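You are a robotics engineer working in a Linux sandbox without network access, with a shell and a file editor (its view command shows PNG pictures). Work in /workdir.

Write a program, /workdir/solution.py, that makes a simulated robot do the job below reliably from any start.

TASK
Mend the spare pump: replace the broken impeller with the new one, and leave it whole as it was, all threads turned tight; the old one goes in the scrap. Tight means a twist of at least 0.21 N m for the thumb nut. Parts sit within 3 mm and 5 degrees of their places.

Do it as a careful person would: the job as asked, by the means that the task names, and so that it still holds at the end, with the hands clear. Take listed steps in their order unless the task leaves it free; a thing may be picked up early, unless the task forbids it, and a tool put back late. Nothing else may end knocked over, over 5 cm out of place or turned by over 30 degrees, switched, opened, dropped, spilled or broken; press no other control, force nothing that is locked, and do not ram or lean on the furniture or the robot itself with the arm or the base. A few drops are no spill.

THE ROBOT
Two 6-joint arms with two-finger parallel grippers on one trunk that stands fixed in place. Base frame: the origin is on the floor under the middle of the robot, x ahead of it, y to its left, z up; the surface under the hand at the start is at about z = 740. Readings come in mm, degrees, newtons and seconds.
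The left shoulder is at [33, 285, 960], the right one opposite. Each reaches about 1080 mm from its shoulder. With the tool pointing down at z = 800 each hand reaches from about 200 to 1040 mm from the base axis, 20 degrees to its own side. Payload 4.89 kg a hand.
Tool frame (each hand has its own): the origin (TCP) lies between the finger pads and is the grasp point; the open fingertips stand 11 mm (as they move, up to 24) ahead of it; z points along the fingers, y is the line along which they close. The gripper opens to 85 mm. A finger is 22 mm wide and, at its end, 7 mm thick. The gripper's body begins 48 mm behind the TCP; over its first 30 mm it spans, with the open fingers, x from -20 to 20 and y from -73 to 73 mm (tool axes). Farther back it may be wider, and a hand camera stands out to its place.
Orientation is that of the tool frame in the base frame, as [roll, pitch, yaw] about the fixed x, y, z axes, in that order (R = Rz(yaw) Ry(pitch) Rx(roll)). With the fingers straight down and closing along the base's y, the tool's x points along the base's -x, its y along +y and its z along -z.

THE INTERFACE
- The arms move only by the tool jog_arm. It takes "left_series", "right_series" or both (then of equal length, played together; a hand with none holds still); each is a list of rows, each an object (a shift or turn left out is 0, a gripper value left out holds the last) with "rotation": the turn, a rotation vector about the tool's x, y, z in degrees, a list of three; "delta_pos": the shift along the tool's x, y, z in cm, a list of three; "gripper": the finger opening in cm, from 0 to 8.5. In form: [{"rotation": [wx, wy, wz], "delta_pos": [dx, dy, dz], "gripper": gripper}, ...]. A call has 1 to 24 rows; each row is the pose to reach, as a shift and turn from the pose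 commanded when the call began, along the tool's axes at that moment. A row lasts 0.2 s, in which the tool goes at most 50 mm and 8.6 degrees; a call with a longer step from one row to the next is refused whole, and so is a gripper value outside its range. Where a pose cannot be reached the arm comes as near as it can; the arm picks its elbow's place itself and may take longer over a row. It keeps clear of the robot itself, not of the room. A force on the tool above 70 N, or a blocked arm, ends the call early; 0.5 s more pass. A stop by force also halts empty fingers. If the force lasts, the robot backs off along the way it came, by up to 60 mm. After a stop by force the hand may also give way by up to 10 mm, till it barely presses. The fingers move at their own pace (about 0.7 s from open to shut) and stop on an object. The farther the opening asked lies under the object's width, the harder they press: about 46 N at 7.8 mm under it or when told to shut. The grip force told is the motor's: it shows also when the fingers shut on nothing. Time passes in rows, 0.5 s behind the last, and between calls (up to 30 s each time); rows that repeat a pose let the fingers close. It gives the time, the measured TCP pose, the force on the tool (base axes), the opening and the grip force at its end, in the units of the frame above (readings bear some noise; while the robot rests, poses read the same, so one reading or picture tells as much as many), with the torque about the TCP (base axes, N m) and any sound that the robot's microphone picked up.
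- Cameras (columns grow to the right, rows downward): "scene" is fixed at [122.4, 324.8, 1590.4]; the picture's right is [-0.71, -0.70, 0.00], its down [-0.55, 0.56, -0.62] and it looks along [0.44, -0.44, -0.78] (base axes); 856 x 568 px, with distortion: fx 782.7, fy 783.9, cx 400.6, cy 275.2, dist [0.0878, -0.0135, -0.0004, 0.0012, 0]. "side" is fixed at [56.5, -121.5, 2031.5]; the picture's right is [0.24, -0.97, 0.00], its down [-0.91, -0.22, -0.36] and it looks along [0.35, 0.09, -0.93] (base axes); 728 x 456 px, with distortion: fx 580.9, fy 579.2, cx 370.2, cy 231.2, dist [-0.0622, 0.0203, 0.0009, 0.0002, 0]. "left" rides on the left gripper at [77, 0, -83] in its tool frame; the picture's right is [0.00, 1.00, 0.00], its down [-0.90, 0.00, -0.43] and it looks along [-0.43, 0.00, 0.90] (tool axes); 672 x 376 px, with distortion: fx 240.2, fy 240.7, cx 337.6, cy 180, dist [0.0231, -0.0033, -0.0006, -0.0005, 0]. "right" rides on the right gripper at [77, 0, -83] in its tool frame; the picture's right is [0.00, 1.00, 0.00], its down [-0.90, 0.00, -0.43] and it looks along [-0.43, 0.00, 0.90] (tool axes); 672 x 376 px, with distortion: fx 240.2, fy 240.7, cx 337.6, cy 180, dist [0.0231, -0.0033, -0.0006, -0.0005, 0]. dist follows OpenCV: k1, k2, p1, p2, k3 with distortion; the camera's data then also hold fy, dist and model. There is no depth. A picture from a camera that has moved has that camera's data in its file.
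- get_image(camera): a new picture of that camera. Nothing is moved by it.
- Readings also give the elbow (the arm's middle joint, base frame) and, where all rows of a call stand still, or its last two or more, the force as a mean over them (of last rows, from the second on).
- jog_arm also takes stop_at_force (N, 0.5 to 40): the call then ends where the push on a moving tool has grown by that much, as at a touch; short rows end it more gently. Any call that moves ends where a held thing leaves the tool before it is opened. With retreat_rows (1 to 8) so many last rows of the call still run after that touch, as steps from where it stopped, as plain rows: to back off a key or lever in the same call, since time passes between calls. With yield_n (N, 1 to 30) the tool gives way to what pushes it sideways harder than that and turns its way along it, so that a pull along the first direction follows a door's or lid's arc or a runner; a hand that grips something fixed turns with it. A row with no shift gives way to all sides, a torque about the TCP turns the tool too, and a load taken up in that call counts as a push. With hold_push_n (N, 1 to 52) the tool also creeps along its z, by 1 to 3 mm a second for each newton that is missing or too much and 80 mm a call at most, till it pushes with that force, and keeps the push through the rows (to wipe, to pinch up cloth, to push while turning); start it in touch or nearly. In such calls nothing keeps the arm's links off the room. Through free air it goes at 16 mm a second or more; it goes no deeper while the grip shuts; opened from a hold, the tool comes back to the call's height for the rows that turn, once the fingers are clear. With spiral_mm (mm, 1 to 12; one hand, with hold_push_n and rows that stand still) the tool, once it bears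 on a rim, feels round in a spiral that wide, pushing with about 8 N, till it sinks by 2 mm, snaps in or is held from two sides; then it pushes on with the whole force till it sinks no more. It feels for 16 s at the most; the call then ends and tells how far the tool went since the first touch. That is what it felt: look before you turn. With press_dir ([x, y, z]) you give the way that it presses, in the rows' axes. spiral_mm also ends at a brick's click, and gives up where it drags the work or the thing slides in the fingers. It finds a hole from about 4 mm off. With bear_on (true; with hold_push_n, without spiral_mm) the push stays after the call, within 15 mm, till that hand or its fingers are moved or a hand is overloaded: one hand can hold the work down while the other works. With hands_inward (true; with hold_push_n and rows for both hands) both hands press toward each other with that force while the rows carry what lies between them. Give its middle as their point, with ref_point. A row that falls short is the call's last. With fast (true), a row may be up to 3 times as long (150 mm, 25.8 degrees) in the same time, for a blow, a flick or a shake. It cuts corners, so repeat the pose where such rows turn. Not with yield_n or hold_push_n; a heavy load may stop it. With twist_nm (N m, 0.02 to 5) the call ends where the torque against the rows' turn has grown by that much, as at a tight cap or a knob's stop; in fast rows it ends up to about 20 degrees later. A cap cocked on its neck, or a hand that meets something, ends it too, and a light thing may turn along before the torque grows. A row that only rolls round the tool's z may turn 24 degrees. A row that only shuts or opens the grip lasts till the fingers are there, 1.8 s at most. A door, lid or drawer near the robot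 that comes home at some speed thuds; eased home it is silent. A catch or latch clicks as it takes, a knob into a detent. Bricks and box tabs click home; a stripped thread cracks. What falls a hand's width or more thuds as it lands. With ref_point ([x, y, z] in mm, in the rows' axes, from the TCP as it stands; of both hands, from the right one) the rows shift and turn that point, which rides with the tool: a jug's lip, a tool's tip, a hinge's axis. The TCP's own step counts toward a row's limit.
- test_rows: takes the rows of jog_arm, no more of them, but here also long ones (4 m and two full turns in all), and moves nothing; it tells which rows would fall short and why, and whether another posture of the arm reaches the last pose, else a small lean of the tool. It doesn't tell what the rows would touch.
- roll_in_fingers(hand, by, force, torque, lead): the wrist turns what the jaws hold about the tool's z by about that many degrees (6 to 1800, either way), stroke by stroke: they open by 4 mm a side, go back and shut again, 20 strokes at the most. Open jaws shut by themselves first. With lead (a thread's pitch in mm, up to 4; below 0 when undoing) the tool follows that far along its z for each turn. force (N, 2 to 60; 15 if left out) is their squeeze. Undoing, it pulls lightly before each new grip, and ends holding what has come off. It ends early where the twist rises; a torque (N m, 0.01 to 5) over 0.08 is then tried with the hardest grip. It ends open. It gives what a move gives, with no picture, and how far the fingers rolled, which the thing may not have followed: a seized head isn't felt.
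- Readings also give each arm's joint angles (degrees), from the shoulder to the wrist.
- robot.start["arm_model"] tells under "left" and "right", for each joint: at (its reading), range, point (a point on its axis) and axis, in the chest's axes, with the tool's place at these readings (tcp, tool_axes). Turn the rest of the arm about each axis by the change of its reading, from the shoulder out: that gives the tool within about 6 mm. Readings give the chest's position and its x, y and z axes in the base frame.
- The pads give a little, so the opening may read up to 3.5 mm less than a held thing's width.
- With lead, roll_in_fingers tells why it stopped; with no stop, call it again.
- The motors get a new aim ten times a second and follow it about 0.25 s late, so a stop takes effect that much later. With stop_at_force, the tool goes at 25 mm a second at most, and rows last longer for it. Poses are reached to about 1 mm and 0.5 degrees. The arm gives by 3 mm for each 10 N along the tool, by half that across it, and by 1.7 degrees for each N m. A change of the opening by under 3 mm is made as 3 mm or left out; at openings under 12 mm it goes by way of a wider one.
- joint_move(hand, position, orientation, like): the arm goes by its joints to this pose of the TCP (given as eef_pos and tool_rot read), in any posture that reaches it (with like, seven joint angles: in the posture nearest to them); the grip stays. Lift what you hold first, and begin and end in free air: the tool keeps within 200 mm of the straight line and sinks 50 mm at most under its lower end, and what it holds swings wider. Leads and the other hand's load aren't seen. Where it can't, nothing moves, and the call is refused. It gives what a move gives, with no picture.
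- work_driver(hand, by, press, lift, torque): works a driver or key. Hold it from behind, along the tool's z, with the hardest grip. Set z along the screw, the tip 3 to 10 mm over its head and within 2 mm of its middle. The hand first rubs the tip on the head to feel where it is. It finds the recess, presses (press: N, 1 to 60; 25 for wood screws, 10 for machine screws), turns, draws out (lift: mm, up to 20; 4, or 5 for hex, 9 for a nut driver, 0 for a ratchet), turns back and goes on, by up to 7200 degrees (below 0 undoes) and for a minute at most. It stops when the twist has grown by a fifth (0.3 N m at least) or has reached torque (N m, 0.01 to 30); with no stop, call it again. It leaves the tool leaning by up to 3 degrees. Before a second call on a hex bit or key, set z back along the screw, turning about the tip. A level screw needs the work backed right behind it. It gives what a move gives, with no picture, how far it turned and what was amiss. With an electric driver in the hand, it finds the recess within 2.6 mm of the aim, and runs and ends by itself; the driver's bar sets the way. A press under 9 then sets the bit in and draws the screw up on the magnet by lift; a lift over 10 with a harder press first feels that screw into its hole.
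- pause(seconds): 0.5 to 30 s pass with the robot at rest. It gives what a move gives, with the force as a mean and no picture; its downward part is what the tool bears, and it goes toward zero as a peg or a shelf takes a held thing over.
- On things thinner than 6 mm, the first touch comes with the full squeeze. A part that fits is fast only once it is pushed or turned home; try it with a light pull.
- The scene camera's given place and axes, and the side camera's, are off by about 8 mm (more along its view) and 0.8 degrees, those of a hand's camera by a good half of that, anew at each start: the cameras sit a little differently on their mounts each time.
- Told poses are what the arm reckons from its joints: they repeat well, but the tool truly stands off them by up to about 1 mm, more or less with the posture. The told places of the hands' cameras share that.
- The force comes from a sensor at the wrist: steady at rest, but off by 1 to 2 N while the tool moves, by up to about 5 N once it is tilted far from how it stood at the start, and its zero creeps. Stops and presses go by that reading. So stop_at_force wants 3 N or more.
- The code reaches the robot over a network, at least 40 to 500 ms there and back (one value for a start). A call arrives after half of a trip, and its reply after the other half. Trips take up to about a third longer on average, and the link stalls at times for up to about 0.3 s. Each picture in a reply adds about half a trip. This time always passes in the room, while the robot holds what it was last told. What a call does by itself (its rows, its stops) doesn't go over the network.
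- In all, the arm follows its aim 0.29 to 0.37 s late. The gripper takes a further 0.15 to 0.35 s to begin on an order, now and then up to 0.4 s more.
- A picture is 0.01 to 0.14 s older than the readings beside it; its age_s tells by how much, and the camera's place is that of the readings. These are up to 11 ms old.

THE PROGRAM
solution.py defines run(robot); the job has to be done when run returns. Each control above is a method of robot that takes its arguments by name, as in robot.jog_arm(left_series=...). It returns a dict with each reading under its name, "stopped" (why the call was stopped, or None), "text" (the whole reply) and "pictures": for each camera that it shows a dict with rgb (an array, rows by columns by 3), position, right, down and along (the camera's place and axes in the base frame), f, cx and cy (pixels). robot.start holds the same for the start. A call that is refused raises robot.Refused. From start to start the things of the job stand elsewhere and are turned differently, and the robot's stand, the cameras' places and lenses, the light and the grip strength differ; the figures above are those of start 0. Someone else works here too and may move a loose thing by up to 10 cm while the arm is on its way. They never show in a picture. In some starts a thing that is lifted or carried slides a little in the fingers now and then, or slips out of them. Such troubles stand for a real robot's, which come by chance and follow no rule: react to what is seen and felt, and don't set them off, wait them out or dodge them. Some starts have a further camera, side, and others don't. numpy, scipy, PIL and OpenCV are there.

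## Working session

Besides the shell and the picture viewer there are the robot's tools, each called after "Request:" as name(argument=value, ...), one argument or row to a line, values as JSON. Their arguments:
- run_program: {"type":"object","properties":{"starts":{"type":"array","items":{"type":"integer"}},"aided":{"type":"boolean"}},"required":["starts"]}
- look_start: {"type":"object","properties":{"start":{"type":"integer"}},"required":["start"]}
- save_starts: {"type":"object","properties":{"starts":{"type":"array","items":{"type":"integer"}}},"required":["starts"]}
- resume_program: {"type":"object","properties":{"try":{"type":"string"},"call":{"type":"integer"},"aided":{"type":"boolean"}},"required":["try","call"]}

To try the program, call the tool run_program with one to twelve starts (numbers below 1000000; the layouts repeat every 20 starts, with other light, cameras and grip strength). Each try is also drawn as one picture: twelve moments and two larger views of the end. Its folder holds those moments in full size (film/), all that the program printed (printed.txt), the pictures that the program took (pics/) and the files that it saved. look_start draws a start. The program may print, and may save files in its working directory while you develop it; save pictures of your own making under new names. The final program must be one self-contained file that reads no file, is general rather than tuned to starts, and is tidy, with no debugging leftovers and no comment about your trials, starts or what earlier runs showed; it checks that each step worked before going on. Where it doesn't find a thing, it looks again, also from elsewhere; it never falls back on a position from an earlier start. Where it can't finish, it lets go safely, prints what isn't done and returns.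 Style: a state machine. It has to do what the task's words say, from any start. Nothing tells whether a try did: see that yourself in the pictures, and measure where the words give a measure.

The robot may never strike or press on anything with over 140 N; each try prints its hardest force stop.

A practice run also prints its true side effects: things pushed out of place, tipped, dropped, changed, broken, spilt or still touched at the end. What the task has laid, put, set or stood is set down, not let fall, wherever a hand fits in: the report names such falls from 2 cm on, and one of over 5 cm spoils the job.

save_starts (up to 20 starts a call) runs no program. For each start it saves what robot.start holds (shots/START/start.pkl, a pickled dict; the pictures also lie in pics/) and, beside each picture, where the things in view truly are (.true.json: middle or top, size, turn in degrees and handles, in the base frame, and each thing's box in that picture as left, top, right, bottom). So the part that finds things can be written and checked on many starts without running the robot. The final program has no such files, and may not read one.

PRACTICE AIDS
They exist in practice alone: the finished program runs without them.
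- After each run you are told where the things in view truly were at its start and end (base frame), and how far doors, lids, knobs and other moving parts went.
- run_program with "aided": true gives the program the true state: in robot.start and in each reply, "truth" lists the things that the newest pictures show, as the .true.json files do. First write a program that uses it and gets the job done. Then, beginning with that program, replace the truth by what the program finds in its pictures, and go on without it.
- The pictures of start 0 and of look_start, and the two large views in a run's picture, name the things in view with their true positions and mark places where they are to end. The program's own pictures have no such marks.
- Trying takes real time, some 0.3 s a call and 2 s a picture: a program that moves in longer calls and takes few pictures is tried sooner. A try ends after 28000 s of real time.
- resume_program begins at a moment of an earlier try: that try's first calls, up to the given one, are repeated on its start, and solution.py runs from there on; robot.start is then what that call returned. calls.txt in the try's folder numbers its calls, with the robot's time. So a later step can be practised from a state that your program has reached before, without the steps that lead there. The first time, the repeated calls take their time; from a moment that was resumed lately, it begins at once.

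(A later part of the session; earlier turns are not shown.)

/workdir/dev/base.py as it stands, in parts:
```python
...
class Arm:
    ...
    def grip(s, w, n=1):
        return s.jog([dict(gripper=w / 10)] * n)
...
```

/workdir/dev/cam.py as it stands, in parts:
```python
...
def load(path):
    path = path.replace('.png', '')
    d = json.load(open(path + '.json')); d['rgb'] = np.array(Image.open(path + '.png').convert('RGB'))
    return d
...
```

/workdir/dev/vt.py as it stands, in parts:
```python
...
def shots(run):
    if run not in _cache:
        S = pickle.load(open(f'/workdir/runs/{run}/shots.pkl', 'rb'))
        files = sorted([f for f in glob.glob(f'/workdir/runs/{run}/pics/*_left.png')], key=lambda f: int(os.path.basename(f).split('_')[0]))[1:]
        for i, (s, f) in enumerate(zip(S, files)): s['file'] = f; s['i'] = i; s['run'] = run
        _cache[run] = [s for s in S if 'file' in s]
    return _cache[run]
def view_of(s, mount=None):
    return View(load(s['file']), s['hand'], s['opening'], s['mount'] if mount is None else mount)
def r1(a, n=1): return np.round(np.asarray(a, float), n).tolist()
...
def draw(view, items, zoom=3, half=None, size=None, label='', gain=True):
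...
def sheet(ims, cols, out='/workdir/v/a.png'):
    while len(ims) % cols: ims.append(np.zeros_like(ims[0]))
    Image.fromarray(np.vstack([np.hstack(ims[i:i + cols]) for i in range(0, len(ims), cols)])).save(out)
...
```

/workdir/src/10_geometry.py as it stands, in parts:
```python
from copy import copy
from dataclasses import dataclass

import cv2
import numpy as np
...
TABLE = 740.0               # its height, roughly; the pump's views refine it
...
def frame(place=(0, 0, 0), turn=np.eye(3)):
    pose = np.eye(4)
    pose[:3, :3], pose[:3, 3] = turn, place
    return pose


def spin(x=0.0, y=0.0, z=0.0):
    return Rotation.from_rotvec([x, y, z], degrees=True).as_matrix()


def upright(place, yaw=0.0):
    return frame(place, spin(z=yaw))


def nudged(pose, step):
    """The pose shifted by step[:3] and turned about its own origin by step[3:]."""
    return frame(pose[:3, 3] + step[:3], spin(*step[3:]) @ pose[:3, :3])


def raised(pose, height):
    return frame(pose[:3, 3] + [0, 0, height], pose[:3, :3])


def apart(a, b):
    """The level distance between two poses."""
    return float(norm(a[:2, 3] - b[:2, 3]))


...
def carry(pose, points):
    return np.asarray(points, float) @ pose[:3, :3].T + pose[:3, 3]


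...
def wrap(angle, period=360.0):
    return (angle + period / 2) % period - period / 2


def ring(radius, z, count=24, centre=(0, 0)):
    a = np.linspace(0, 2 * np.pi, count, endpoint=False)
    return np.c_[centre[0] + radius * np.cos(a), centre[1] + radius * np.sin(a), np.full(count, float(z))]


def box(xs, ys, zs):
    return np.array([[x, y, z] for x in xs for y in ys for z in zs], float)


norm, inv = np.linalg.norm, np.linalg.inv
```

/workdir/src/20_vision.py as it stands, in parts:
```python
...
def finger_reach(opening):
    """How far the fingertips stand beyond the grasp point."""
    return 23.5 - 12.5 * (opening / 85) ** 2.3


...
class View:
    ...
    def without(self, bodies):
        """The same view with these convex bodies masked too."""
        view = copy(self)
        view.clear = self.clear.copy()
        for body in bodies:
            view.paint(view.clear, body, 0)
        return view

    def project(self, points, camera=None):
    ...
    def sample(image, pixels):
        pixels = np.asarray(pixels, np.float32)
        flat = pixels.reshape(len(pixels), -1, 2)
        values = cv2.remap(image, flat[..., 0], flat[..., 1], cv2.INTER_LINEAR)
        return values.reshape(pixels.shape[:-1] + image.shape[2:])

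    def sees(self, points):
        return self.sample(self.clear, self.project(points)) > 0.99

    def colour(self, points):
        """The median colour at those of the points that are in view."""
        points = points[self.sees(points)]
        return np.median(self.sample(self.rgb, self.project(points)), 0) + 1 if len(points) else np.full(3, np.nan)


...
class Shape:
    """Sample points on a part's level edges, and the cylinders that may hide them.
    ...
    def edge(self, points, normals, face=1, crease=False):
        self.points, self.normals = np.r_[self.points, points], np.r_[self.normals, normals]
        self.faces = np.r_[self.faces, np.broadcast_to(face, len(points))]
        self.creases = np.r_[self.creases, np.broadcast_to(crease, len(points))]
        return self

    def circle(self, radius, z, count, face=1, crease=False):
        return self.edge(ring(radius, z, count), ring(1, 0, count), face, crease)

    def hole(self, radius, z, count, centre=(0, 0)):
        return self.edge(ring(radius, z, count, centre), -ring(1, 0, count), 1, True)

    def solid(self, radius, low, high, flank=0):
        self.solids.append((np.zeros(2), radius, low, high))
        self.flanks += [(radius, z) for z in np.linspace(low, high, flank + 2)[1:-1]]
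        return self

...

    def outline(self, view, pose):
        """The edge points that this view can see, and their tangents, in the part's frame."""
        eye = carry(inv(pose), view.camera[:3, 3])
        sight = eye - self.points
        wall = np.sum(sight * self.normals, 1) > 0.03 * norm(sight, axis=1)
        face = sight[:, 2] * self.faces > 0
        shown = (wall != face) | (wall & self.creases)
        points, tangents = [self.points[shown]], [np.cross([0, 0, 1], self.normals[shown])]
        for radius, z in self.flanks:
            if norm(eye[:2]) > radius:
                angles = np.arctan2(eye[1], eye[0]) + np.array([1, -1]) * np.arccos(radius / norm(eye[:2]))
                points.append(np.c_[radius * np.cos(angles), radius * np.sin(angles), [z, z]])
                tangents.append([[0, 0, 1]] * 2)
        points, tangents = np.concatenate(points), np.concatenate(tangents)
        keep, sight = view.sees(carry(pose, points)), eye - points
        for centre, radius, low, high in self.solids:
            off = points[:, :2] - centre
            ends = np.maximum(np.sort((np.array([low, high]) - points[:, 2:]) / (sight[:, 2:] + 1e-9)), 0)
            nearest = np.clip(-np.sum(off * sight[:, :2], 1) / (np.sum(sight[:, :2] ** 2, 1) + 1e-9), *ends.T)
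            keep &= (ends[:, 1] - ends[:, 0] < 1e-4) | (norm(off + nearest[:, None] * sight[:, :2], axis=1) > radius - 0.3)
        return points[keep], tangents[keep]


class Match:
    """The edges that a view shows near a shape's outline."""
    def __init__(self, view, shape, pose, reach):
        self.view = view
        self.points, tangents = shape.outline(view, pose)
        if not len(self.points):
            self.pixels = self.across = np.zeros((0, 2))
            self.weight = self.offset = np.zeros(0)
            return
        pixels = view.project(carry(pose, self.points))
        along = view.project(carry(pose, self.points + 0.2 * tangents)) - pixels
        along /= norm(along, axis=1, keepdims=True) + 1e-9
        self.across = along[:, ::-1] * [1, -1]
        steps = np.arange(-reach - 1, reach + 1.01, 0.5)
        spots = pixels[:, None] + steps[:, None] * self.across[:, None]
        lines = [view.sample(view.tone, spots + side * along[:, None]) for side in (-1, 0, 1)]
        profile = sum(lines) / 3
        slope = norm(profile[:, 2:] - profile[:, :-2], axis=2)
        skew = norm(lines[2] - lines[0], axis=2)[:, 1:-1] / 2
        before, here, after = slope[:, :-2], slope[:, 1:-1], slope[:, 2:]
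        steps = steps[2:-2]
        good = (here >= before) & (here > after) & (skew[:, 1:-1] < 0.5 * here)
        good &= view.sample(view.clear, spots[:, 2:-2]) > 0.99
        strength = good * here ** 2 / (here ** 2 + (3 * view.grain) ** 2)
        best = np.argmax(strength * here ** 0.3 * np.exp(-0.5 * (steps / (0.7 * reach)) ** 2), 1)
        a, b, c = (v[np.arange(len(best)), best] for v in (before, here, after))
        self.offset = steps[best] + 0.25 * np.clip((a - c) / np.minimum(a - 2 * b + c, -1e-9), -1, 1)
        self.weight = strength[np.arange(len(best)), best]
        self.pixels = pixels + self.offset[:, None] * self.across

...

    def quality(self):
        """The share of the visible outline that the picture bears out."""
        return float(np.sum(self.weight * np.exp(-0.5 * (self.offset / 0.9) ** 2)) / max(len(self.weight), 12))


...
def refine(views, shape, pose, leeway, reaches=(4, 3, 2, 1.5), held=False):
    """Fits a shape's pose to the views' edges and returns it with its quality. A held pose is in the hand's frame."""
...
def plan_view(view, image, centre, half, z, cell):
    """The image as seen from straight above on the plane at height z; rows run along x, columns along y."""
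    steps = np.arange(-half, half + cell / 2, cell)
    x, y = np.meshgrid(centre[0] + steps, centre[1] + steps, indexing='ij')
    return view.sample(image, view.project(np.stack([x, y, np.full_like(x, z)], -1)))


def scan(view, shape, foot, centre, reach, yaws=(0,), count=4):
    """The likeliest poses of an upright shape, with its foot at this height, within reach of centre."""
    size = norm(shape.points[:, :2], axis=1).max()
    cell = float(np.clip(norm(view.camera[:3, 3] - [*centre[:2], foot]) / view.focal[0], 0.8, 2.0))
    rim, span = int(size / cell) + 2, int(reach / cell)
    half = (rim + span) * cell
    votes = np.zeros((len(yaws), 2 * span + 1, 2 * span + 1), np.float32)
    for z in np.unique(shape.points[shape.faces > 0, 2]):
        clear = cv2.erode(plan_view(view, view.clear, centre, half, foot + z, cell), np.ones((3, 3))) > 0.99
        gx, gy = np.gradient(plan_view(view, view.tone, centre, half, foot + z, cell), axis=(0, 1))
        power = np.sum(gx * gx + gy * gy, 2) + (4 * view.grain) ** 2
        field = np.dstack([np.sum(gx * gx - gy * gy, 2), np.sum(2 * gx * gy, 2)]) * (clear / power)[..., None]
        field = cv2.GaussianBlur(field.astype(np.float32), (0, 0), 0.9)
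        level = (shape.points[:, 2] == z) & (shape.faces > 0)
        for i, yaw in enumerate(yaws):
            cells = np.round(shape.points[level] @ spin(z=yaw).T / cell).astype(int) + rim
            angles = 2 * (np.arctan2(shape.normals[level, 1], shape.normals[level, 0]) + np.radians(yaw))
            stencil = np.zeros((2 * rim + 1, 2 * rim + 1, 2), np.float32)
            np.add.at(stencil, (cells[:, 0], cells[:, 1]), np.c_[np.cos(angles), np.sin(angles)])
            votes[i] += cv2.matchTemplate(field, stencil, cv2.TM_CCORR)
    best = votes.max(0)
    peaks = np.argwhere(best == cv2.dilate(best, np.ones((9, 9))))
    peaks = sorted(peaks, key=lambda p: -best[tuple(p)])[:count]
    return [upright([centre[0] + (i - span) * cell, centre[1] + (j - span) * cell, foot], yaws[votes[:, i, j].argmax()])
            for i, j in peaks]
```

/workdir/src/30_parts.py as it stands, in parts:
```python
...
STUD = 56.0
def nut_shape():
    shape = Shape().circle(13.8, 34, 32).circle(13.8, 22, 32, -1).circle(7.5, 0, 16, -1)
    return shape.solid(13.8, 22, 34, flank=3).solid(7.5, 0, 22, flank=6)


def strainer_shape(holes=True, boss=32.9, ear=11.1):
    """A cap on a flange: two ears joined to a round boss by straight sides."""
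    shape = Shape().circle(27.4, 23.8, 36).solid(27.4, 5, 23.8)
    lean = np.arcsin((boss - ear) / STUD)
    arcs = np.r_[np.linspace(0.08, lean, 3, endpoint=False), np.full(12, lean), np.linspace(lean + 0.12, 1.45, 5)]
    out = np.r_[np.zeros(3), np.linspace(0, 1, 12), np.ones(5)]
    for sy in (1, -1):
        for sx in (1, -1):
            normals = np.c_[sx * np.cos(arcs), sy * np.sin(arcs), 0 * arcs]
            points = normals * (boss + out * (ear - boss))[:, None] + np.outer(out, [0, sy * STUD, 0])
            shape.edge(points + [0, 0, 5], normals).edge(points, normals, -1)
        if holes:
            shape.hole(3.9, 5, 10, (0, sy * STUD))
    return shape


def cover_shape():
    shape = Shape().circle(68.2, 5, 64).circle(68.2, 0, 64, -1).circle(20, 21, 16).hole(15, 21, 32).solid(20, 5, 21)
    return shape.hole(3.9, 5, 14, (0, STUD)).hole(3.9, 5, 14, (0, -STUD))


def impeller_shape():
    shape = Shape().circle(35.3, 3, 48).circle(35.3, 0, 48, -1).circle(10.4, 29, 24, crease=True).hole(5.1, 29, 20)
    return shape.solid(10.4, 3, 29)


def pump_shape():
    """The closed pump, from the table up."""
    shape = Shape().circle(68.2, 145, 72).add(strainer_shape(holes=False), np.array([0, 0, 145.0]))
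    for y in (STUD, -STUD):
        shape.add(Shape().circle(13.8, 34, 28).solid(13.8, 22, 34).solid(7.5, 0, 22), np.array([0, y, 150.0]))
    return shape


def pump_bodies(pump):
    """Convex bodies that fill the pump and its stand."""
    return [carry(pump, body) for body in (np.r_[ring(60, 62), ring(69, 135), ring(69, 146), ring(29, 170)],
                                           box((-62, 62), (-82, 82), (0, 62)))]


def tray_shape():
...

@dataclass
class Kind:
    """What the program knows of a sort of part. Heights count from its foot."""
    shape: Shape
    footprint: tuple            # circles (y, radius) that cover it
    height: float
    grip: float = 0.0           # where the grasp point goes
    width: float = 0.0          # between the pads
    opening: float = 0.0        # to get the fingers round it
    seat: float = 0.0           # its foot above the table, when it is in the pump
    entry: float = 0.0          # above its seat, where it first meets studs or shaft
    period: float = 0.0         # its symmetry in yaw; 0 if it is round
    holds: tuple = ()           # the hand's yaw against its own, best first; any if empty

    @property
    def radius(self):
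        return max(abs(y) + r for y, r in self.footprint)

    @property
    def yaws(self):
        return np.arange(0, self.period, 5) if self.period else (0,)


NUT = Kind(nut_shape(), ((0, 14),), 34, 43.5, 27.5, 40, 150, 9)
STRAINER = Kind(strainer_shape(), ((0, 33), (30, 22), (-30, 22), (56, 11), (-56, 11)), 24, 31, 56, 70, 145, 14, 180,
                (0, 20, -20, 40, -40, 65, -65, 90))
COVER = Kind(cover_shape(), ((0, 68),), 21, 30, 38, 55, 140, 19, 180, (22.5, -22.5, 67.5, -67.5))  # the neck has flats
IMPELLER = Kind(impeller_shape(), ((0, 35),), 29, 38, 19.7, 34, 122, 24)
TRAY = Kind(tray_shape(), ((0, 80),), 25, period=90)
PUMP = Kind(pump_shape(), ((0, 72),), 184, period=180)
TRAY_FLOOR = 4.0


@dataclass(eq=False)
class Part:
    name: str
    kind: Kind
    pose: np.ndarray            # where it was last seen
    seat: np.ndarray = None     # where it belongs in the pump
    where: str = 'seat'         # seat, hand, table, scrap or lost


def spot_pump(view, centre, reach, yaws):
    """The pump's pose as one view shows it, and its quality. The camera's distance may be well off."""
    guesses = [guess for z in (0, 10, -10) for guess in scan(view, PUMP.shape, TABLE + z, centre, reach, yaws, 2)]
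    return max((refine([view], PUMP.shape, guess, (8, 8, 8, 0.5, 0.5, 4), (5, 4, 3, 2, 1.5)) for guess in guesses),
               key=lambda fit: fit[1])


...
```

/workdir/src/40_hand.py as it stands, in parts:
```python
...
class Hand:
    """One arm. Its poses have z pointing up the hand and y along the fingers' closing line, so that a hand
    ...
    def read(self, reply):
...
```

View /workdir/v/a.png

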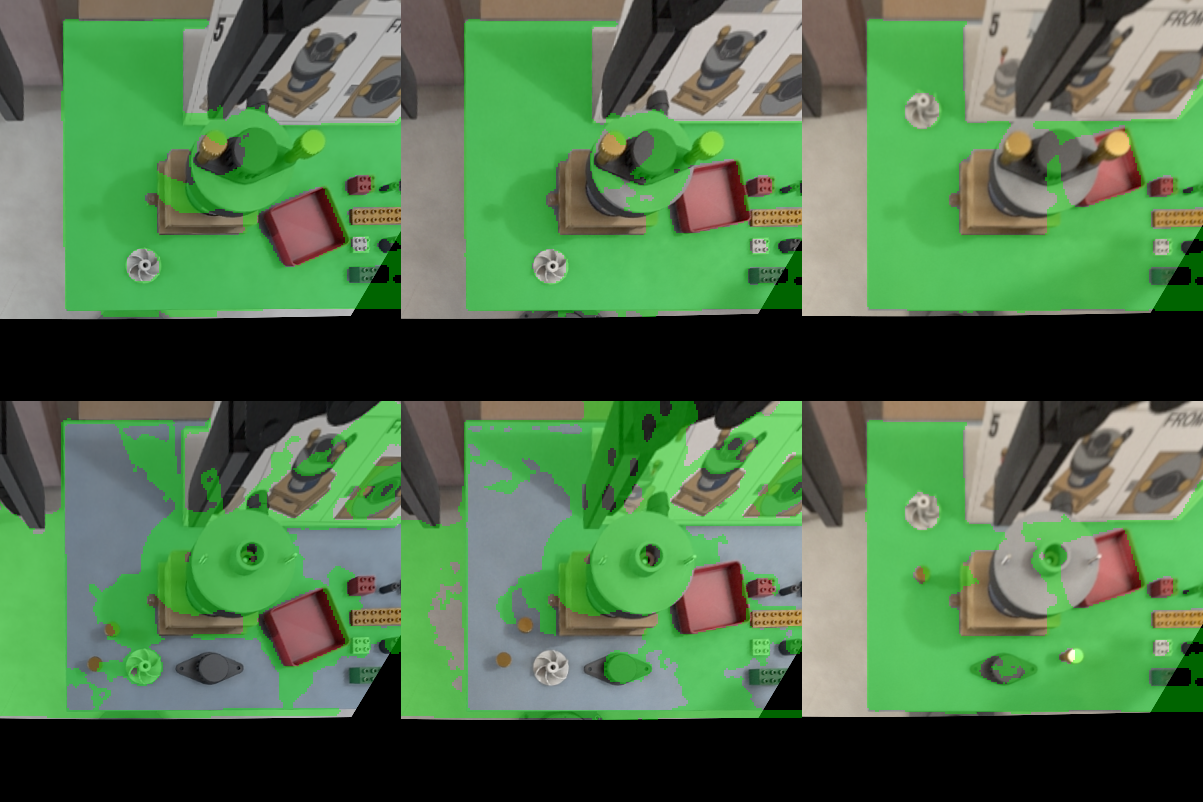

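```bash
cd /workdir && cat > dev/kin.py <<'E'
from vt import *
_s = pickle.load(open('/workdir/shots/0/start.pkl', 'rb')); AM = _s['arm_model']; CH = np.array([0, 0, 960.])
J = [0, 1, 3, 4, 5, 6]
class Arm:
    def __init__(s, side):
        m = AM[side]; s.at = np.array(m['at'])[J]; s.ax = np.array(m['axis'])[J]; s.pt = np.array(m['point'])[J] + CH; s.rng = np.array(m['range'])[J]
        s.T0 = frame(np.array(m['tcp']) + CH, np.array(m['tool_axes']).T) @ Hand.FLIP
    def fk(s, q):
        T = np.eye(4); pts = []; axs = []
        for a, p, d in zip(s.ax, s.pt, q - s.at):
            pts.append(carry(T, p)); axs.append(T[:3, :3] @ a)
            R = spin(*(a * d)); T = T @ frame(p - R @ p, R)
        return T @ s.T0, np.array(pts), np.array(axs)
    def ik(s, G, q):
        for _ in range(30):
            T, pts, axs = s.fk(q)
            e = np.r_[G[:3, 3] - T[:3, 3], 200 * Rotation.from_matrix(G[:3, :3] @ T[:3, :3].T).as_rotvec()]
            if norm(e) < .3: return q, True
            Jm = np.r_[np.cross(axs, T[:3, 3] - pts).T, 200 * axs.T]
            dq = np.degrees(np.linalg.solve(Jm.T @ Jm + 4 * np.eye(6), Jm.T @ e)); q = q + dq * min(1, 20 / np.abs(dq).max())
        return q, False
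    def links(s, q):
        T, p, a = s.fk(q)
        chain = [p[1], p[2], p[3], p[4], p[5], T[:3, 3] + T[:3, 2] * 90]
        return np.concatenate([np.linspace(u, v, 6) for u, v in zip(chain, chain[1:])])
L, R = Arm('left'), Arm('right')
E
cat > dev/t8.py <<'E'
from kin import *
import itertools
def path(arm, P, yaw, pitches):
    q, ok = arm.ik(upright(P), arm.at); out = []
    for k in range(1, 7): q, ok = arm.ik(upright(P, yaw * k / 6), q)
    for a in pitches:
        q, ok = arm.ik(frame(P, spin(z=yaw) @ spin(y=a)), q)
        if not ok: return None
        out.append(q)
    return np.array(out)
res = []
for x, y, z, az in itertools.product((350, 450, 550, 650), (-200, -100, 0, 100, 200), (1150,), range(-150, -20, 10)):
    u = np.array([np.cos(np.radians(az)), np.sin(np.radians(az)), 0]); P = np.array([x, y, z])
    ql = path(L, P - 10 * u, wrap(az + 180), np.linspace(0, 90, 7))   # hand z = -u, camera on top
    qr = path(R, P + 43 * u, wrap(az), np.linspace(0, 90, 7))
    if ql is None or qr is None: continue
    m = lambda a, Q: min((Q[:, :5] - a.rng[:5, 0]).min(), (a.rng[:5, 1] - Q[:, :5]).min(), Q[:, 4].min(), 180 - Q[:, 4].max(), Q[:,2].min() - 10)
    a, b = L.links(ql[-1]), R.links(qr[-1])
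    d = norm(a[:-3, None] - b[None, :-3], axis=2).min()
    res.append((min(m(L, ql), m(R, qr)), x, y, az, r1(ql[-1], 0), r1(qr[-1], 0), round(d), round(min(a[6:, 2].min(), b[6:, 2].min()))))
for r in sorted(res, reverse=True)[:12]: print(round(r[0]), *r[1:])
E
time python3 dev/t8.py
```

```text
45 450 200 -150 [-4.0, 31.0, 71.0, 11.0, 64.0, -0.0] [58.0, 29.0, 107.0, 226.0, 118.0, 180.0] 270 1050
45 450 200 -140 [-8.0, 26.0, 77.0, 13.0, 58.0, -0.0] [52.0, 26.0, 112.0, 228.0, 102.0, 180.0] 295 1050
45 350 -200 -40 [61.0, 26.0, 112.0, 228.0, 111.0, 180.0] [-11.0, 16.0, 91.0, 18.0, 61.0, 0.0] 264 1050
44 350 -200 -30 [66.0, 29.0, 107.0, 226.0, 126.0, 180.0] [-6.0, 21.0, 86.0, 16.0, 66.0, 0.0] 233 1050
44 450 200 -130 [-11.0, 22.0, 84.0, 15.0, 51.0, -0.0] [45.0, 24.0, 115.0, 229.0, 85.0, 180.0] 295 1050
43 450 200 -120 [-15.0, 17.0, 90.0, 17.0, 45.0, -0.0] [39.0, 24.0, 116.0, 230.0, 69.0, 180.0] 296 1050
43 350 -200 -50 [56.0, 24.0, 116.0, 230.0, 96.0, 180.0] [-16.0, 11.0, 98.0, 19.0, 56.0, 0.0] 290 1050
43 350 200 -140 [-9.0, 13.0, 95.0, 18.0, 59.0, -0.0] [63.0, 24.0, 116.0, 230.0, 113.0, 180.0] 273 1050
43 350 -200 -80 [39.0, 24.0, 116.0, 230.0, 49.0, 180.0] [-33.0, -7.0, 117.0, 20.0, 43.0, 0.0] 295 1050
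43 550 -100 -50 [28.0, 26.0, 113.0, 228.0, 68.0, 180.0] [-3.0, 41.0, 54.0, 5.0, 43.0, -0.0] 296 1050
43 350 -200 -70 [44.0, 23.0, 118.0, 230.0, 64.0, 180.0] [-27.0, -0.0, 110.0, 20.0, 47.0, 0.0] 295 1050
43 350 -200 -60 [50.0, 23.0, 118.0, 230.0, 80.0, 180.0] [-22.0, 6.0, 104.0, 20.0, 52.0, 0.0] 295 1050
real	0m5.350s
user	0m5.501s
sys	0m0.040s
```

```bash
cd /workdir && python3 - <<'E'
import glob,re,collections,numpy as np
D=collections.defaultdict(list)
for d in sorted(glob.glob('runs/018_start*')):
    for l in open(d+'/dev.txt'):
        m=re.match(r'   colour (\d+) (.*) (True|False) \[(.*?)\] \[(.*?)\] \[(.*?)\] \[(.*?)\]',l)
        if m and 'nan' not in m[4]:
            c=eval(m[4]); rgb=np.array(eval(m[5])); t=np.array(eval(m[6]))
            D[m[2].replace('left ','').replace('right ','')].append((*c,rgb.sum()/t.sum(),m[3]=='True',d[-2:],m[1],t))
for k,v in D.items():
    a=np.array([x[:3] for x in v if x[3]]); print(k,len(a),'warm',np.percentile(a[:,0],[0,5,50,95,100]).round(2),'green',np.percentile(a[:,1],[0,5,50,95,100]).round(2),'shade',np.percentile(a[:,2],[0,5,50,95,100]).round(2))
    print('   rejected',[(x[0],x[1],round(x[2],1),x[4],x[5]) for x in v if not x[3]][:14])
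print({x[4]:x[6].round().tolist() for x in D['scrap tray']})
E
grep -h "sight.*False" runs/018_start*/dev.txt | grep -v nut | cut -c1-100 | head -20
```

```text
new impeller 33 warm [0.16 0.19 0.23 0.29 0.31] green [-0.01 -0.01  0.01  0.04  0.06] shade [0.75 0.89 1.06 1.22 1.28]
   rejected []
scrap tray 63 warm [0.9  0.94 1.07 1.12 1.13] green [-0.56 -0.52 -0.48 -0.41 -0.34] shade [0.51 0.55 0.65 0.8  0.85]
   rejected [(0.03999999910593033, -0.009999999776482582, np.float64(0.9), 't1', '10'), (-0.009999999776482582, -0.0, np.float64(1.0), 't1', '10'), (-0.019999999552965164, 0.0, np.float64(0.9), 't1', '29'), (-0.019999999552965164, 0.0, np.float64(0.9), '12', '11'), (0.029999999329447746, 0.03999999910593033, np.float64(1.0), 't3', '27'), (-0.10999999940395355, 0.019999999552965164, np.float64(1.2), 't7', '27')]
thumb nut 79 warm [0.92 1.14 1.41 1.58 1.69] green [0.17 0.22 0.27 0.31 0.33] shade [0.36 0.41 0.59 0.88 1.24]
   rejected [(-0.0, -0.0, np.float64(0.7), 't1', '44'), (0.1899999976158142, 0.009999999776482582, np.float64(0.6), 't1', '48'), (0.18000000715255737, 0.009999999776482582, np.float64(2.1), 't1', '50'), (0.18000000715255737, 0.0, np.float64(2.1), 't1', '52'), (0.17000000178813934, 0.0, np.float64(2.2), 't1', '54'), (0.10000000149011612, 0.05000000074505806, np.float64(0.5), '14', '45'), (0.11999999731779099, 0.05000000074505806, np.float64(1.8), '14', '53'), (0.8899999856948853, -0.33000001311302185, np.float64(0.9), '14', '53'), (-0.019999999552965164, 0.03999999910593033, np.float64(0.5), '14', '55'), (0.0, 0.03999999910593033, np.float64(0.4), '14', '55'), (0.5299999713897705, -0.20999999344348907, np.float64(0.5), '14', '55'), (0.009999999776482582, 0.03999999910593033, np.float64(0.4), '14', '56'), (-0.009999999776482582, 0.029999999329447746, np.float64(0.5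), '14', '56'), (0.11999999731779099, 0.05000000074505806, np.float64(1.8), '14', '60')]
strainer 34 warm [0.06 0.09 0.15 0.21 0.23] green [-0.04 -0.03 -0.01  0.02  0.04] shade [0.24 0.25 0.37 0.48 0.53]
   rejected []
cover 36 warm [0.06 0.07 0.13 0.17 0.19] green [-0.02 -0.02 -0.01  0.02  0.03] shade [0.81 0.86 1.1  1.32 1.35]
   rejected []
broken impeller 10 warm [0.66 0.66 0.69 0.72 0.72] green [-0.04 -0.04 -0.02  0.01  0.02] shade [0.47 0.48 0.57 0.64 0.68]
   rejected []
{'t1': [68.0, 74.0, 75.0], '12': [107.0, 116.0, 122.0], '14': [89.0, 98.0, 112.0], '16': [96.0, 105.0, 110.0], '17': [105.0, 116.0, 130.0], '18': [105.0, 111.0, 112.0], 't3': [86.0, 88.0, 95.0], 't4': [101.0, 92.0, 88.0], 't5': [79.0, 89.0, 99.0], 't6': [86.0, 100.0, 114.0], 't7': [102.0, 104.0, 108.0], 't8': [88.0, 97.0, 108.0]}
   sight 9 new impeller False true ([337.0, 161.0, 754.0], -116.0, 0)
   sight 31 new impeller False true ([587.0, 60.0, 754.0], 81.0, 0)
   sight 9 new impeller False true ([594.0, 170.0, 754.0], -92.0, 0)
   sight 9 new impeller False true ([389.0, 25.0, 754.0], 69.0, 0)
```

```bash
cd /workdir && cat > dev/t8.py <<'E'
from kin import *
import itertools
def path(arm, P, yaw, pitches):
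    q, ok = arm.ik(upright(P), arm.at); out = []
    for k in range(1, 4): q, ok = arm.ik(upright(P, yaw * k / 3), q)
    for a in pitches:
        q, ok = arm.ik(frame(P, spin(z=yaw) @ spin(y=a)), q)
        if not ok: return None
        out.append(q)
    return np.array(out)
for x, y in itertools.product((330, 400, 470), (-150, -50, 50, 150)):
  res=[]
  for az in range(-80, 10, 10):
    z=1100
    u = np.array([np.cos(np.radians(az)), np.sin(np.radians(az)), 0]); P = np.array([x, y, z])
    ql = path(L, P - 10 * u, az, np.linspace(0, -105, 8))
    qr = path(R, P + 43 * u, az, np.linspace(0, 90, 7))
    if ql is None or qr is None: continue
    m = lambda a, Q: min((Q - a.rng[:, 0]).min(), (a.rng[:, 1] - Q).min(), Q[:, 4].min(), 180 - Q[:, 4].max())
    a, b = L.links(ql[-2]), R.links(qr[-1])
    d = norm(a[:-3, None] - b[None, :-3], axis=2).min()
    res.append((round(min(m(L, ql[:-1]), m(R, qr))), x, y, az, r1(ql[-2], 0), r1(qr[-1], 0), round(d), r1(L.fk(ql[-2])[1][3:5],0)))
  if res: print(*max(res))
E
python3 dev/t8.py; grep -h gauge runs/018*/dev.txt | python3 -c "
import sys,re
for l in sys.stdin:
    m=re.match(r'\s+gauge (\d+) (\w+) (.*?) \[(.*?)\] yaw (\S+) tilt (\S+)',l); p=eval(m[4])
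    z={'nut':43.5,'ner':31,'ver':30,'ler':38}[m[3][-3:]]
    if m[2]!='True' or abs(p[0])>2 or abs(p[2]+z)>2 or float(m[6])>3: print(l.strip()[:170])"
```

```text
36 330 -150 -30 [66.0, 30.0, 117.0, 237.0, 126.0, -0.0] [-1.0, 21.0, 92.0, 23.0, 61.0, 0.0] 263 [[228.0, 28.0, 1000.0], [112.0, -24.0, 1000.0]]
31 330 -50 -20 [65.0, 25.0, 127.0, 242.0, 135.0, -0.0] [14.0, 31.0, 78.0, 19.0, 56.0, -0.0] 295 [[208.0, 90.0, 1000.0], [93.0, 36.0, 1000.0]]
24 330 50 -10 [62.0, 20.0, 137.0, 247.0, 142.0, -0.0] [26.0, 44.0, 56.0, 10.0, 54.0, -0.0] 295 [[194.0, 153.0, 1000.0], [82.0, 94.0, 1000.0]]
10 330 150 -10 [48.0, 11.0, 154.0, 255.0, 128.0, -0.0] [33.0, 56.0, 33.0, -1.0, 47.0, -0.0] 296 [[177.0, 278.0, 1000.0], [82.0, 194.0, 1000.0]]
38 400 -150 -20 [62.0, 34.0, 109.0, 233.0, 132.0, -0.0] [4.0, 35.0, 72.0, 16.0, 66.0, -0.0] 248 [[276.0, -5.0, 1000.0], [163.0, -64.0, 1000.0]]
32 400 -50 -20 [55.0, 26.0, 125.0, 241.0, 125.0, -0.0] [13.0, 40.0, 63.0, 13.0, 57.0, -0.0] 295 [[268.0, 109.0, 1000.0], [163.0, 36.0, 1000.0]]
27 400 50 -10 [51.0, 21.0, 135.0, 246.0, 131.0, -0.0] [24.0, 54.0, 37.0, 1.0, 56.0, -0.0] 295 [[251.0, 174.0, 1000.0], [152.0, 94.0, 1000.0]]
7 400 150 -20 [21.0, 9.0, 157.0, 256.0, 91.0, -0.0] [28.0, 60.0, 26.0, -4.0, 42.0, -0.0] 296 [[209.0, 355.0, 1000.0], [163.0, 236.0, 1000.0]]
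42 470 -150 -20 [55.0, 36.0, 105.0, 231.0, 125.0, -0.0] [3.0, 45.0, 54.0, 9.0, 67.0, -0.0] 270 [[337.0, 9.0, 1000.0], [233.0, -64.0, 1000.0]]
34 470 -50 -20 [47.0, 28.0, 121.0, 239.0, 117.0, -0.0] [11.0, 50.0, 44.0, 5.0, 59.0, -0.0] 295 [[326.0, 122.0, 1000.0], [233.0, 36.0, 1000.0]]
24 470 50 -30 [26.0, 18.0, 140.0, 248.0, 86.0, -0.0] [16.0, 51.0, 43.0, 4.0, 44.0, -0.0] 296 [[308.0, 290.0, 1000.0], [252.0, 176.0, 1000.0]]
14 470 150 -50 [-14.0, 14.0, 148.0, 252.0, 26.0, -0.0] [19.0, 43.0, 57.0, 10.0, 21.0, 0.0] 295 [[278.0, 466.0, 1000.0], [308.0, 343.0, 1000.0]]
gauge 25 True cover [-0.1, 0.2, -32.1] yaw -22.3 tilt 0.2 w 36.8 => centre [620.6, 218.9, 795.2] yaw 0.6 true ([621.0, 219.0, 793.0], -90.0, 0)
gauge 32 True new impeller [-0.9, 0.2, -35.6] yaw -0.1 tilt 0.4 w 20.7 => centre [418.8, 10.7, 919.5] yaw -0.0 true ([419.0, 10.0, 917.0], 9.0, 0)
gauge 32 True new impeller [-0.6, -0.3, -39.1] yaw 0.0 tilt 4.1 w 19.7 => centre [421.7, 9.6, 917.7] yaw 0.0 true ([420.0, 10.0, 917.0], -111.0, 0)
gauge 36 True cover [0.2, 0.2, -34.9] yaw 22.9 tilt 0.1 w 36.7 => centre [419.9, 10.3, 922.5] yaw 0.6 true ([419.0, 10.0, 920.0], -90.0, 0)
gauge 38 True cover [0.3, -0.0, -36.9] yaw -23.0 tilt 0.3 w 36.8 => centre [419.8, 10.3, 919.7] yaw -1.1 true ([420.0, 10.0, 918.0], -90.0, 0)
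gauge 40 True strainer [0.2, -0.4, -30.4] yaw -0.1 tilt 3.6 w 56.0 => centre [421.0, -41.0, 927.8] yaw -0.1 true ([421.0, -40.0, 927.0], -90.0, 0)
```

```bash
cd /workdir && mkdir -p old && cp -r src old/src_018 && python3 - <<'E'
def sub(path, old, new):
    s=open(path).read(); assert s.count(old)>=1, old; open(path,'w').write(s.replace(old,new,1))
G,V,P,H,T,J=[f'src/{n}.py' for n in '10_geometry 20_vision 30_parts 40_hand 50_table 60_job'.split()]
sub(G,'''def apart(a, b):''','''def backed(pose, distance):
    """The pose drawn back along its own axis."""
    return pose @ frame([0, 0, distance])


def apart(a, b):''')
s=open(V).read()
a=s.index('def scan(')
s=s[:a]+'''def scan(view, shape, poses, reach, count):
    """Slides these poses, which share one place, level through the view, and returns the likeliest results."""
    centre, eye = poses[0][:3, 3], view.camera[:3, 3]
    cell = float(np.clip(norm(eye - centre) / view.focal[0], 0.8, 2.0))
    rim, span = int((norm(shape.points, axis=1).max() + 30) / cell), int(reach / cell)

    @lru_cache(None)
    def edges(z):
        """How much the plan view at this height looks like an edge, for each of eight directions."""
        half = (rim + span) * cell
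        clear = cv2.erode(plan_view(view, view.clear, centre, half, z, cell), np.ones((3, 3))) > 0.99
        gx, gy = np.gradient(plan_view(view, view.tone, centre, half, z, cell), axis=(0, 1))
        power = np.sum(gx * gx + gy * gy, 2) + (4 * view.grain) ** 2
        field = np.dstack([np.sum(gy * gy - gx * gx, 2), np.sum(-2 * gx * gy, 2)]) * (clear / power)[..., None]
        field = cv2.GaussianBlur(field.astype(np.float32), (0, 0), 0.9)
        return [field @ way for way in ring(1, 0, 8)[:, :2].astype(np.float32)]

    size = 2 * span + 1
    best, choice = np.full((size, size), -1, np.float32), np.zeros((size, size), int)
    for index, pose in enumerate(poses):
        points, tangents = shape.outline(eye, pose)
        points, tangents = carry(pose, points), tangents @ pose[:3, :3].T
        rays = (points - eye) / (points[:, 2:] - eye[2])
        heights = np.round(points[:, 2] / 3) * 3
        cells = np.round((points + rays * (heights - points[:, 2])[:, None] - centre) / cell).astype(int) + rim
        flat = tangents - rays * tangents[:, 2:]
        ways = np.round(np.arctan2(flat[:, 1], flat[:, 0]) * 8 / np.pi).astype(int) % 8
        votes = np.zeros_like(best)
        for z, way, (i, j, _) in zip(heights, ways, np.clip(cells, 0, 2 * rim)):
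            votes += edges(z)[way][i:i + size, j:j + size]
        votes /= len(points)
        choice[votes > best] = index
        best = np.maximum(best, votes)
    peaks = sorted(np.argwhere(best == cv2.dilate(best, np.ones((9, 9)))), key=lambda peak: -best[tuple(peak)])
    return [nudged(poses[choice[i, j]], np.array([i - span, j - span, 0, 0, 0, 0]) * cell) for i, j in peaks[:count]]


def triangulate(views, shape, pose):
    """Fits a pose that the first view has shown, at a doubtful distance, to all views."""
    eye = views[0].camera[:3, 3]
    ray = (pose[:3, 3] - eye) / norm(pose[:3, 3] - eye)
    guess = max((frame(pose[:3, 3] + step * ray, pose[:3, :3]) for step in np.arange(-21, 22, 3.5)),
                key=lambda guess: Match(views[1], shape, guess, 3).quality(2))
    return refine(views, shape, guess, (5, 5, 5, 10, 10, 10), (4, 3, 2, 2, 1.5))
'''
s=s.replace('''    def outline(self, view, pose):
        """The edge points that this view can see, and their tangents, in the part's frame."""
        eye = carry(inv(pose), view.camera[:3, 3])
''','''    def outline(self, eye, pose):
        """The edge points that can be seen from here, and their tangents, in the part's frame."""
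        eye = carry(inv(pose), eye)
''')
s=s.replace("keep, sight = view.sees(carry(pose, points)), eye - points","keep, sight = np.ones(len(points), bool), eye - points")
s=s.replace('''        self.view = view
        self.points, tangents = shape.outline(view, pose)
''','''        points, tangents = shape.outline(view.camera[:3, 3], pose)
        seen = view.sees(carry(pose, points))
        self.view, self.points, tangents, self.share = view, points[seen], tangents[seen], seen.mean()
''')
s=s.replace('''    def quality(self):''','''    def quality(self, slack=0.9):''').replace("(self.offset / 0.9) ** 2)) / max","(self.offset / slack) ** 2)) / max")
s=s.replace('''    def colour(self, points):
        """The median colour at those of the points that are in view."""
        points = points[self.sees(points)]
        return np.median(self.sample(self.rgb, self.project(points)), 0) + 1 if len(points) else np.full(3, np.nan)
''','''    def colours(self, points):
        """The colours at those of the points that are in view."""
        return self.sample(self.tone, self.project(points))[self.sees(points)]
''')
open(V,'w').write(s)
sub(G,'from dataclasses import dataclass\n','from dataclasses import dataclass\nfrom functools import lru_cache\n')
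s=open(P).read()
s=s.replace('''    shape = Shape().circle(13.8, 34, 32).circle(13.8, 22, 32, -1).circle(7.5, 0, 16, -1)
''','''    shape = Shape().circle(13.8, 34, 32).circle(13.8, 22, 32, -1).circle(7.5, 0, 16, -1)
    shape.hole(3.2, 0, 10, face=-1)
''')
s=s.replace('''            shape.hole(3.9, 5, 10, (0, sy * STUD))''','''            shape.hole(3.9, 5, 10, (0, sy * STUD)).hole(3.9, 0, 10, (0, sy * STUD), -1)''')
s=s.replace('''    return shape.hole(3.9, 5, 14, (0, STUD)).hole(3.9, 5, 14, (0, -STUD))''','''    for y in (STUD, -STUD):
        shape.hole(3.9, 5, 14, (0, y)).hole(3.9, 0, 14, (0, y), -1)
    return shape.hole(15, 0, 32, face=-1).solid(68.2, 0, 5)''')
s=s.replace('''    return shape.solid(10.4, 3, 29)''','''    return shape.hole(5.1, 0, 20, face=-1).solid(10.4, 3, 29).solid(35.3, 0, 3)''')
s=s.replace("shape = Shape().circle(27.4, 23.8, 36).solid(27.4, 5, 23.8)","shape = Shape().circle(27.4, 23.8, 36).solid(27.4, 5, 23.8).solid(boss - 0.5, 0, 5)")
a=s.index('@dataclass\nclass Kind'); b=s.index('def spot_pump')
s=s[:a]+'''@dataclass
class Grip:
    """A way to hold a part: the point between the pads, in the part's frame, and the hand's turns about it."""
    centre: tuple
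    width: float
    opening: float                  # to get the fingers round it
    yaws: tuple = tuple(range(0, 360, 15))

    def pose(self, yaw=None, lean=0.0):
        """The hand's pose in the part's frame. The fingertips reach a little past the centre."""
        turn = upright([0, 0, 0], self.yaws[0] if yaw is None else yaw)
        return backed(turn @ frame(self.centre, spin(y=lean)), finger_reach(self.width) - 6.5)


@dataclass
class Kind:
    """What the program knows of a sort of part. Heights count from its foot."""
    shape: Shape
    columns: tuple                  # (x, y, top, radius), which cover it
    core: np.ndarray                # points inside it, for its colour
    period: float = 0.0             # its symmetry in yaw; 0 if it is round
    tilts: tuple = (0,)             # in which it may come to rest
    grip: Grip = None               # from above
    back_grip: Grip = None          # from its foot, when it has toppled
    seat: float = 0.0               # its foot above the table, when it is in the pump
    entry: float = 0.0              # above its seat, where it first meets studs or shaft

    @property
    def radius(self):
        return max(np.hypot(x, y) + radius for x, y, _, radius in self.columns)

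    @property
    def height(self):
        return max(column[2] for column in self.columns)

    @property
    def grip_height(self):
        return self.grip.pose()[2, 3]

    def lowest(self, pose):
        return carry(pose, self.shape.points)[:, 2].min()

    def rests(self, place, tilt):
        """Its poses with this tilt, turned every way, on a surface at this place."""
        ways = np.linspace(0, 360, max(1, round(24 * np.sin(np.radians(tilt)))), endpoint=False)
        yaws = np.arange(0, self.period, 5 if len(ways) == 1 else 12) if self.period else (0,)
        poses = [frame(place, spin(z=way) @ spin(y=tilt) @ spin(z=yaw)) for way in ways for yaw in yaws]
        return [raised(pose, place[2] - self.lowest(pose)) for pose in poses]


NECK_FLATS = tuple(np.arange(22.5, 360, 45))
NUT = Kind(nut_shape(), ((0, 0, 34, 14),), np.r_[ring(11, 28, 12), ring(5.5, 10, 8)], 0, (0, 75, 180, 35, 110, 145),
           Grip((0, 0, 27.5), 27.5, 40), Grip((0, 0, 8.5), 15, 32), 150, 9)
STRAINER = Kind(strainer_shape(), ((0, 0, 24, 33), (0, 30, 5, 22), (0, -30, 5, 22), (0, STUD, 5, 11), (0, -STUD, 5, 11)),
                ring(15, 12), 180, (0, 180, 12, 25),
                Grip((0, 0, 18.8), 56, 70, tuple(range(0, 360, 30))), Grip((0, 0, -1), 66, 80, (90, 270)), 145, 14)
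COVER = Kind(cover_shape(), ((0, 0, 5, 68), (0, 0, 21, 20)), ring(42, 2), 180, (0, 180, 12, 25, 162),
             Grip((0, 0, 15), 38, 55, NECK_FLATS), Grip((0, 39.2, 1.5), 58, 70, NECK_FLATS), 140, 19)
IMPELLER = Kind(impeller_shape(), ((0, 0, 16, 35), (0, 0, 29, 11)), ring(22, 2), 0, (0, 180, 15, 30, 150),
                Grip((0, 0, 21.5), 19.7, 34), Grip((0, 0, 1.5), 70.5, 85), 122, 24)
TRAY_FLOOR = 4.0
TRAY = Kind(tray_shape(), tuple((x, y, 25, 6) for x, y, _ in box(*[range(-57, 58, 6)] * 2, (0,)) if 57 in (abs(x), abs(y))),
            ring(47, TRAY_FLOOR), 90)
PUMP = Kind(pump_shape(), ((0, 0, 184, 72),), None, 180)

# Colours against the table's, from and to: warmth, greenness, brightness.
BRASS = (0.7, 0.08, 0.1), (3.0, 0.7, 5.0)
BLACK = (-0.2, -0.2, 0.0), (0.5, 0.2, 0.68)
GREY = (-0.1, -0.15, 0.55), (0.4, 0.15, 2.2)
WHITE = (0.04, -0.15, 0.4), (0.46, 0.15, 3.5)
BROWN = (0.46, -0.2, 0.2), (1.0, 0.12, 1.3)
RED = (0.6, -1.2, 0.2), (2.0, -0.2, 1.6)


@dataclass(eq=False)
class Part:
    name: str
    kind: Kind
    colour: tuple
    pose: np.ndarray                # where it was last seen
    seat: np.ndarray = None         # where it belongs in the pump
    where: str = 'seat'             # seat, hand, table, scrap or lost


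'''+s[b:]
s=s.replace('''def spot_pump(view, centre, reach, yaws):
    """The pump's pose as one view shows it, and its quality. The camera's distance may be well off."""
    guesses = [guess for z in (0, 10, -10) for guess in scan(view, PUMP.shape, TABLE + z, centre, reach, yaws, 2)]''','''def spot_pump(view, centre, reach, yaws):
    """The pump's pose as one view shows it, and its quality. The camera's distance may be well off."""
    guesses = [guess for z in (0, 10, -10)
               for guess in scan(view, PUMP.shape, [upright([*centre, TABLE + z], yaw) for yaw in yaws], reach, 2)]''')
open(P,'w').write(s)
sub(V,'''    def hole(self, radius, z, count, centre=(0, 0)):
        return self.edge(ring(radius, z, count, centre), -ring(1, 0, count), 1, True)''','''    def hole(self, radius, z, count, centre=(0, 0), face=1):
        return self.edge(ring(radius, z, count, centre), -ring(1, 0, count), face, True)''')
sub(V,"shown = (wall != face) | (wall & self.creases)","shown = np.where(self.creases, face, wall != face)")
E
cat > dev/t9.py <<'E'
from vt import *
ims=[]
for run,idx,c in (('018_start1',(46,47,48,50),(264,-156)),('018_start5',(50,51,52),(294,-42)),('018_start14',(50,51,53),(247,-158)),('018_start18',(49,50,51),(514,193)),('017_start0',(58,59),(351,-190))):
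    S=shots(run)
    for i in idx:
        v=view_of(S[i]).without(pump_bodies(S[i]['pump'])); t=time.time()
        out=[]
        for tilt in NUT.tilts:
            for g in scan(v,NUT.shape,NUT.rests([c[0]+30,c[1]+40,740],tilt),140,3):
                p,q=refine([v],NUT.shape,g,(4,4,1,4,4,6)); out.append((q,tilt,p))
        out.sort(key=lambda o:-o[0])
        near=[o for o in out if norm(carry(o[2],[0,0,17])[:2]-c)<15]
        print(run,i,'%.1fs'%(time.time()-t),[(round(q,2),t) for q,t,p in near],'others',[round(o[0],2) for o in out if not any(o is n for n in near)][:3])
        p=near[0][2] if near else upright([*c,740])
        ims.append(draw(v,[(NUT.shape,p)],zoom=8,size=260,label=f'{run[-2:]} {i} %.2f'%(near[0][0] if near else 0)))
sheet(ims,5)
E
python3 dev/t9.py
```

```text
018_start1 46 1.4s [(0.73, 180), (0.47, 0), (0.41, 35), (0.41, 35), (0.37, 145), (0.36, 35), (0.35, 75), (0.33, 145), (0.32, 110), (0.31, 75), (0.31, 110), (0.3, 145), (0.3, 110), (0.22, 75)] others [0.35, 0.34, 0.3]
018_start1 47 3.7s [(0.75, 180), (0.44, 35), (0.43, 75), (0.42, 35), (0.38, 0), (0.35, 145), (0.34, 145), (0.33, 75), (0.31, 35), (0.3, 75), (0.28, 145)] others [0.44, 0.29, 0.29]
018_start1 48 1.1s [(0.76, 180), (0.57, 0), (0.49, 35), (0.42, 145), (0.41, 75), (0.41, 145), (0.41, 35), (0.4, 75), (0.4, 145), (0.38, 35), (0.37, 75), (0.35, 110), (0.35, 110), (0.34, 110)] others [0.46, 0.27, 0.26]
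018_start1 50 1.2s [(0.86, 180), (0.55, 0), (0.51, 35), (0.45, 75), (0.45, 35), (0.42, 75), (0.42, 145), (0.4, 110), (0.39, 110), (0.39, 145), (0.37, 35), (0.37, 75), (0.33, 110)] others [0.38, 0.36, 0.26]
018_start5 50 1.2s [(0.57, 75), (0.43, 35), (0.42, 145), (0.35, 145), (0.35, 110), (0.35, 180), (0.34, 110), (0.34, 0), (0.32, 145), (0.32, 75), (0.23, 75), (0.16, 180)] others [0.47, 0.37, 0.33]
018_start5 51 0.8s [(0.78, 35), (0.77, 75), (0.55, 145), (0.49, 180), (0.31, 110)] others [0.59, 0.58, 0.49]
018_start5 52 3.6s [(0.65, 75), (0.58, 110), (0.51, 110), (0.45, 75), (0.35, 0), (0.35, 0), (0.33, 145), (0.32, 110), (0.32, 180), (0.31, 145), (0.31, 35)] others [0.44, 0.37, 0.36]
018_start14 50 1.1s [(0.58, 75), (0.48, 35), (0.43, 110), (0.4, 145), (0.3, 180), (0.29, 35)] others [0.42, 0.41, 0.39]
018_start14 51 0.8s [(0.59, 75), (0.44, 110), (0.38, 75), (0.35, 180), (0.34, 145), (0.32, 0)] others [0.4, 0.39, 0.37]
018_start14 53 0.8s [] others [0.45, 0.41, 0.41]
018_start18 49 1.1s [(0.75, 180), (0.64, 35), (0.59, 0), (0.54, 35), (0.54, 35), (0.5, 145), (0.49, 75), (0.44, 145), (0.43, 110), (0.43, 110), (0.42, 75), (0.41, 75), (0.41, 145)] others [0.25, 0.23, 0.22]
018_start18 50 4.0s [(0.75, 180), (0.44, 0), (0.44, 75), (0.44, 35), (0.43, 35), (0.41, 75), (0.39, 110), (0.39, 145), (0.38, 35), (0.33, 145), (0.33, 75), (0.3, 145), (0.26, 110)] others [0.3, 0.29, 0.22]
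018_start18 51 1.1s [(0.74, 180), (0.6, 0), (0.56, 35), (0.52, 35), (0.52, 35), (0.48, 145), (0.41, 145), (0.4, 145), (0.36, 110), (0.34, 75), (0.34, 110), (0.34, 75), (0.28, 75)] others [0.35, 0.2, 0.18]
017_start0 58 3.8s [(0.75, 180), (0.43, 75), (0.39, 110), (0.38, 0), (0.34, 75), (0.32, 145), (0.3, 145), (0.29, 180), (0.27, 110), (0.27, 110), (0.27, 145), (0.27, 75), (0.23, 35)] others [0.3, 0.29, 0.24]
017_start0 59 1.2s [(0.71, 180), (0.65, 0), (0.59, 35), (0.55, 145), (0.51, 75), (0.51, 145), (0.5, 35), (0.48, 35), (0.45, 75), (0.44, 145), (0.38, 75), (0.37, 110), (0.32, 110)] others [0.52, 0.46, 0.45]
```

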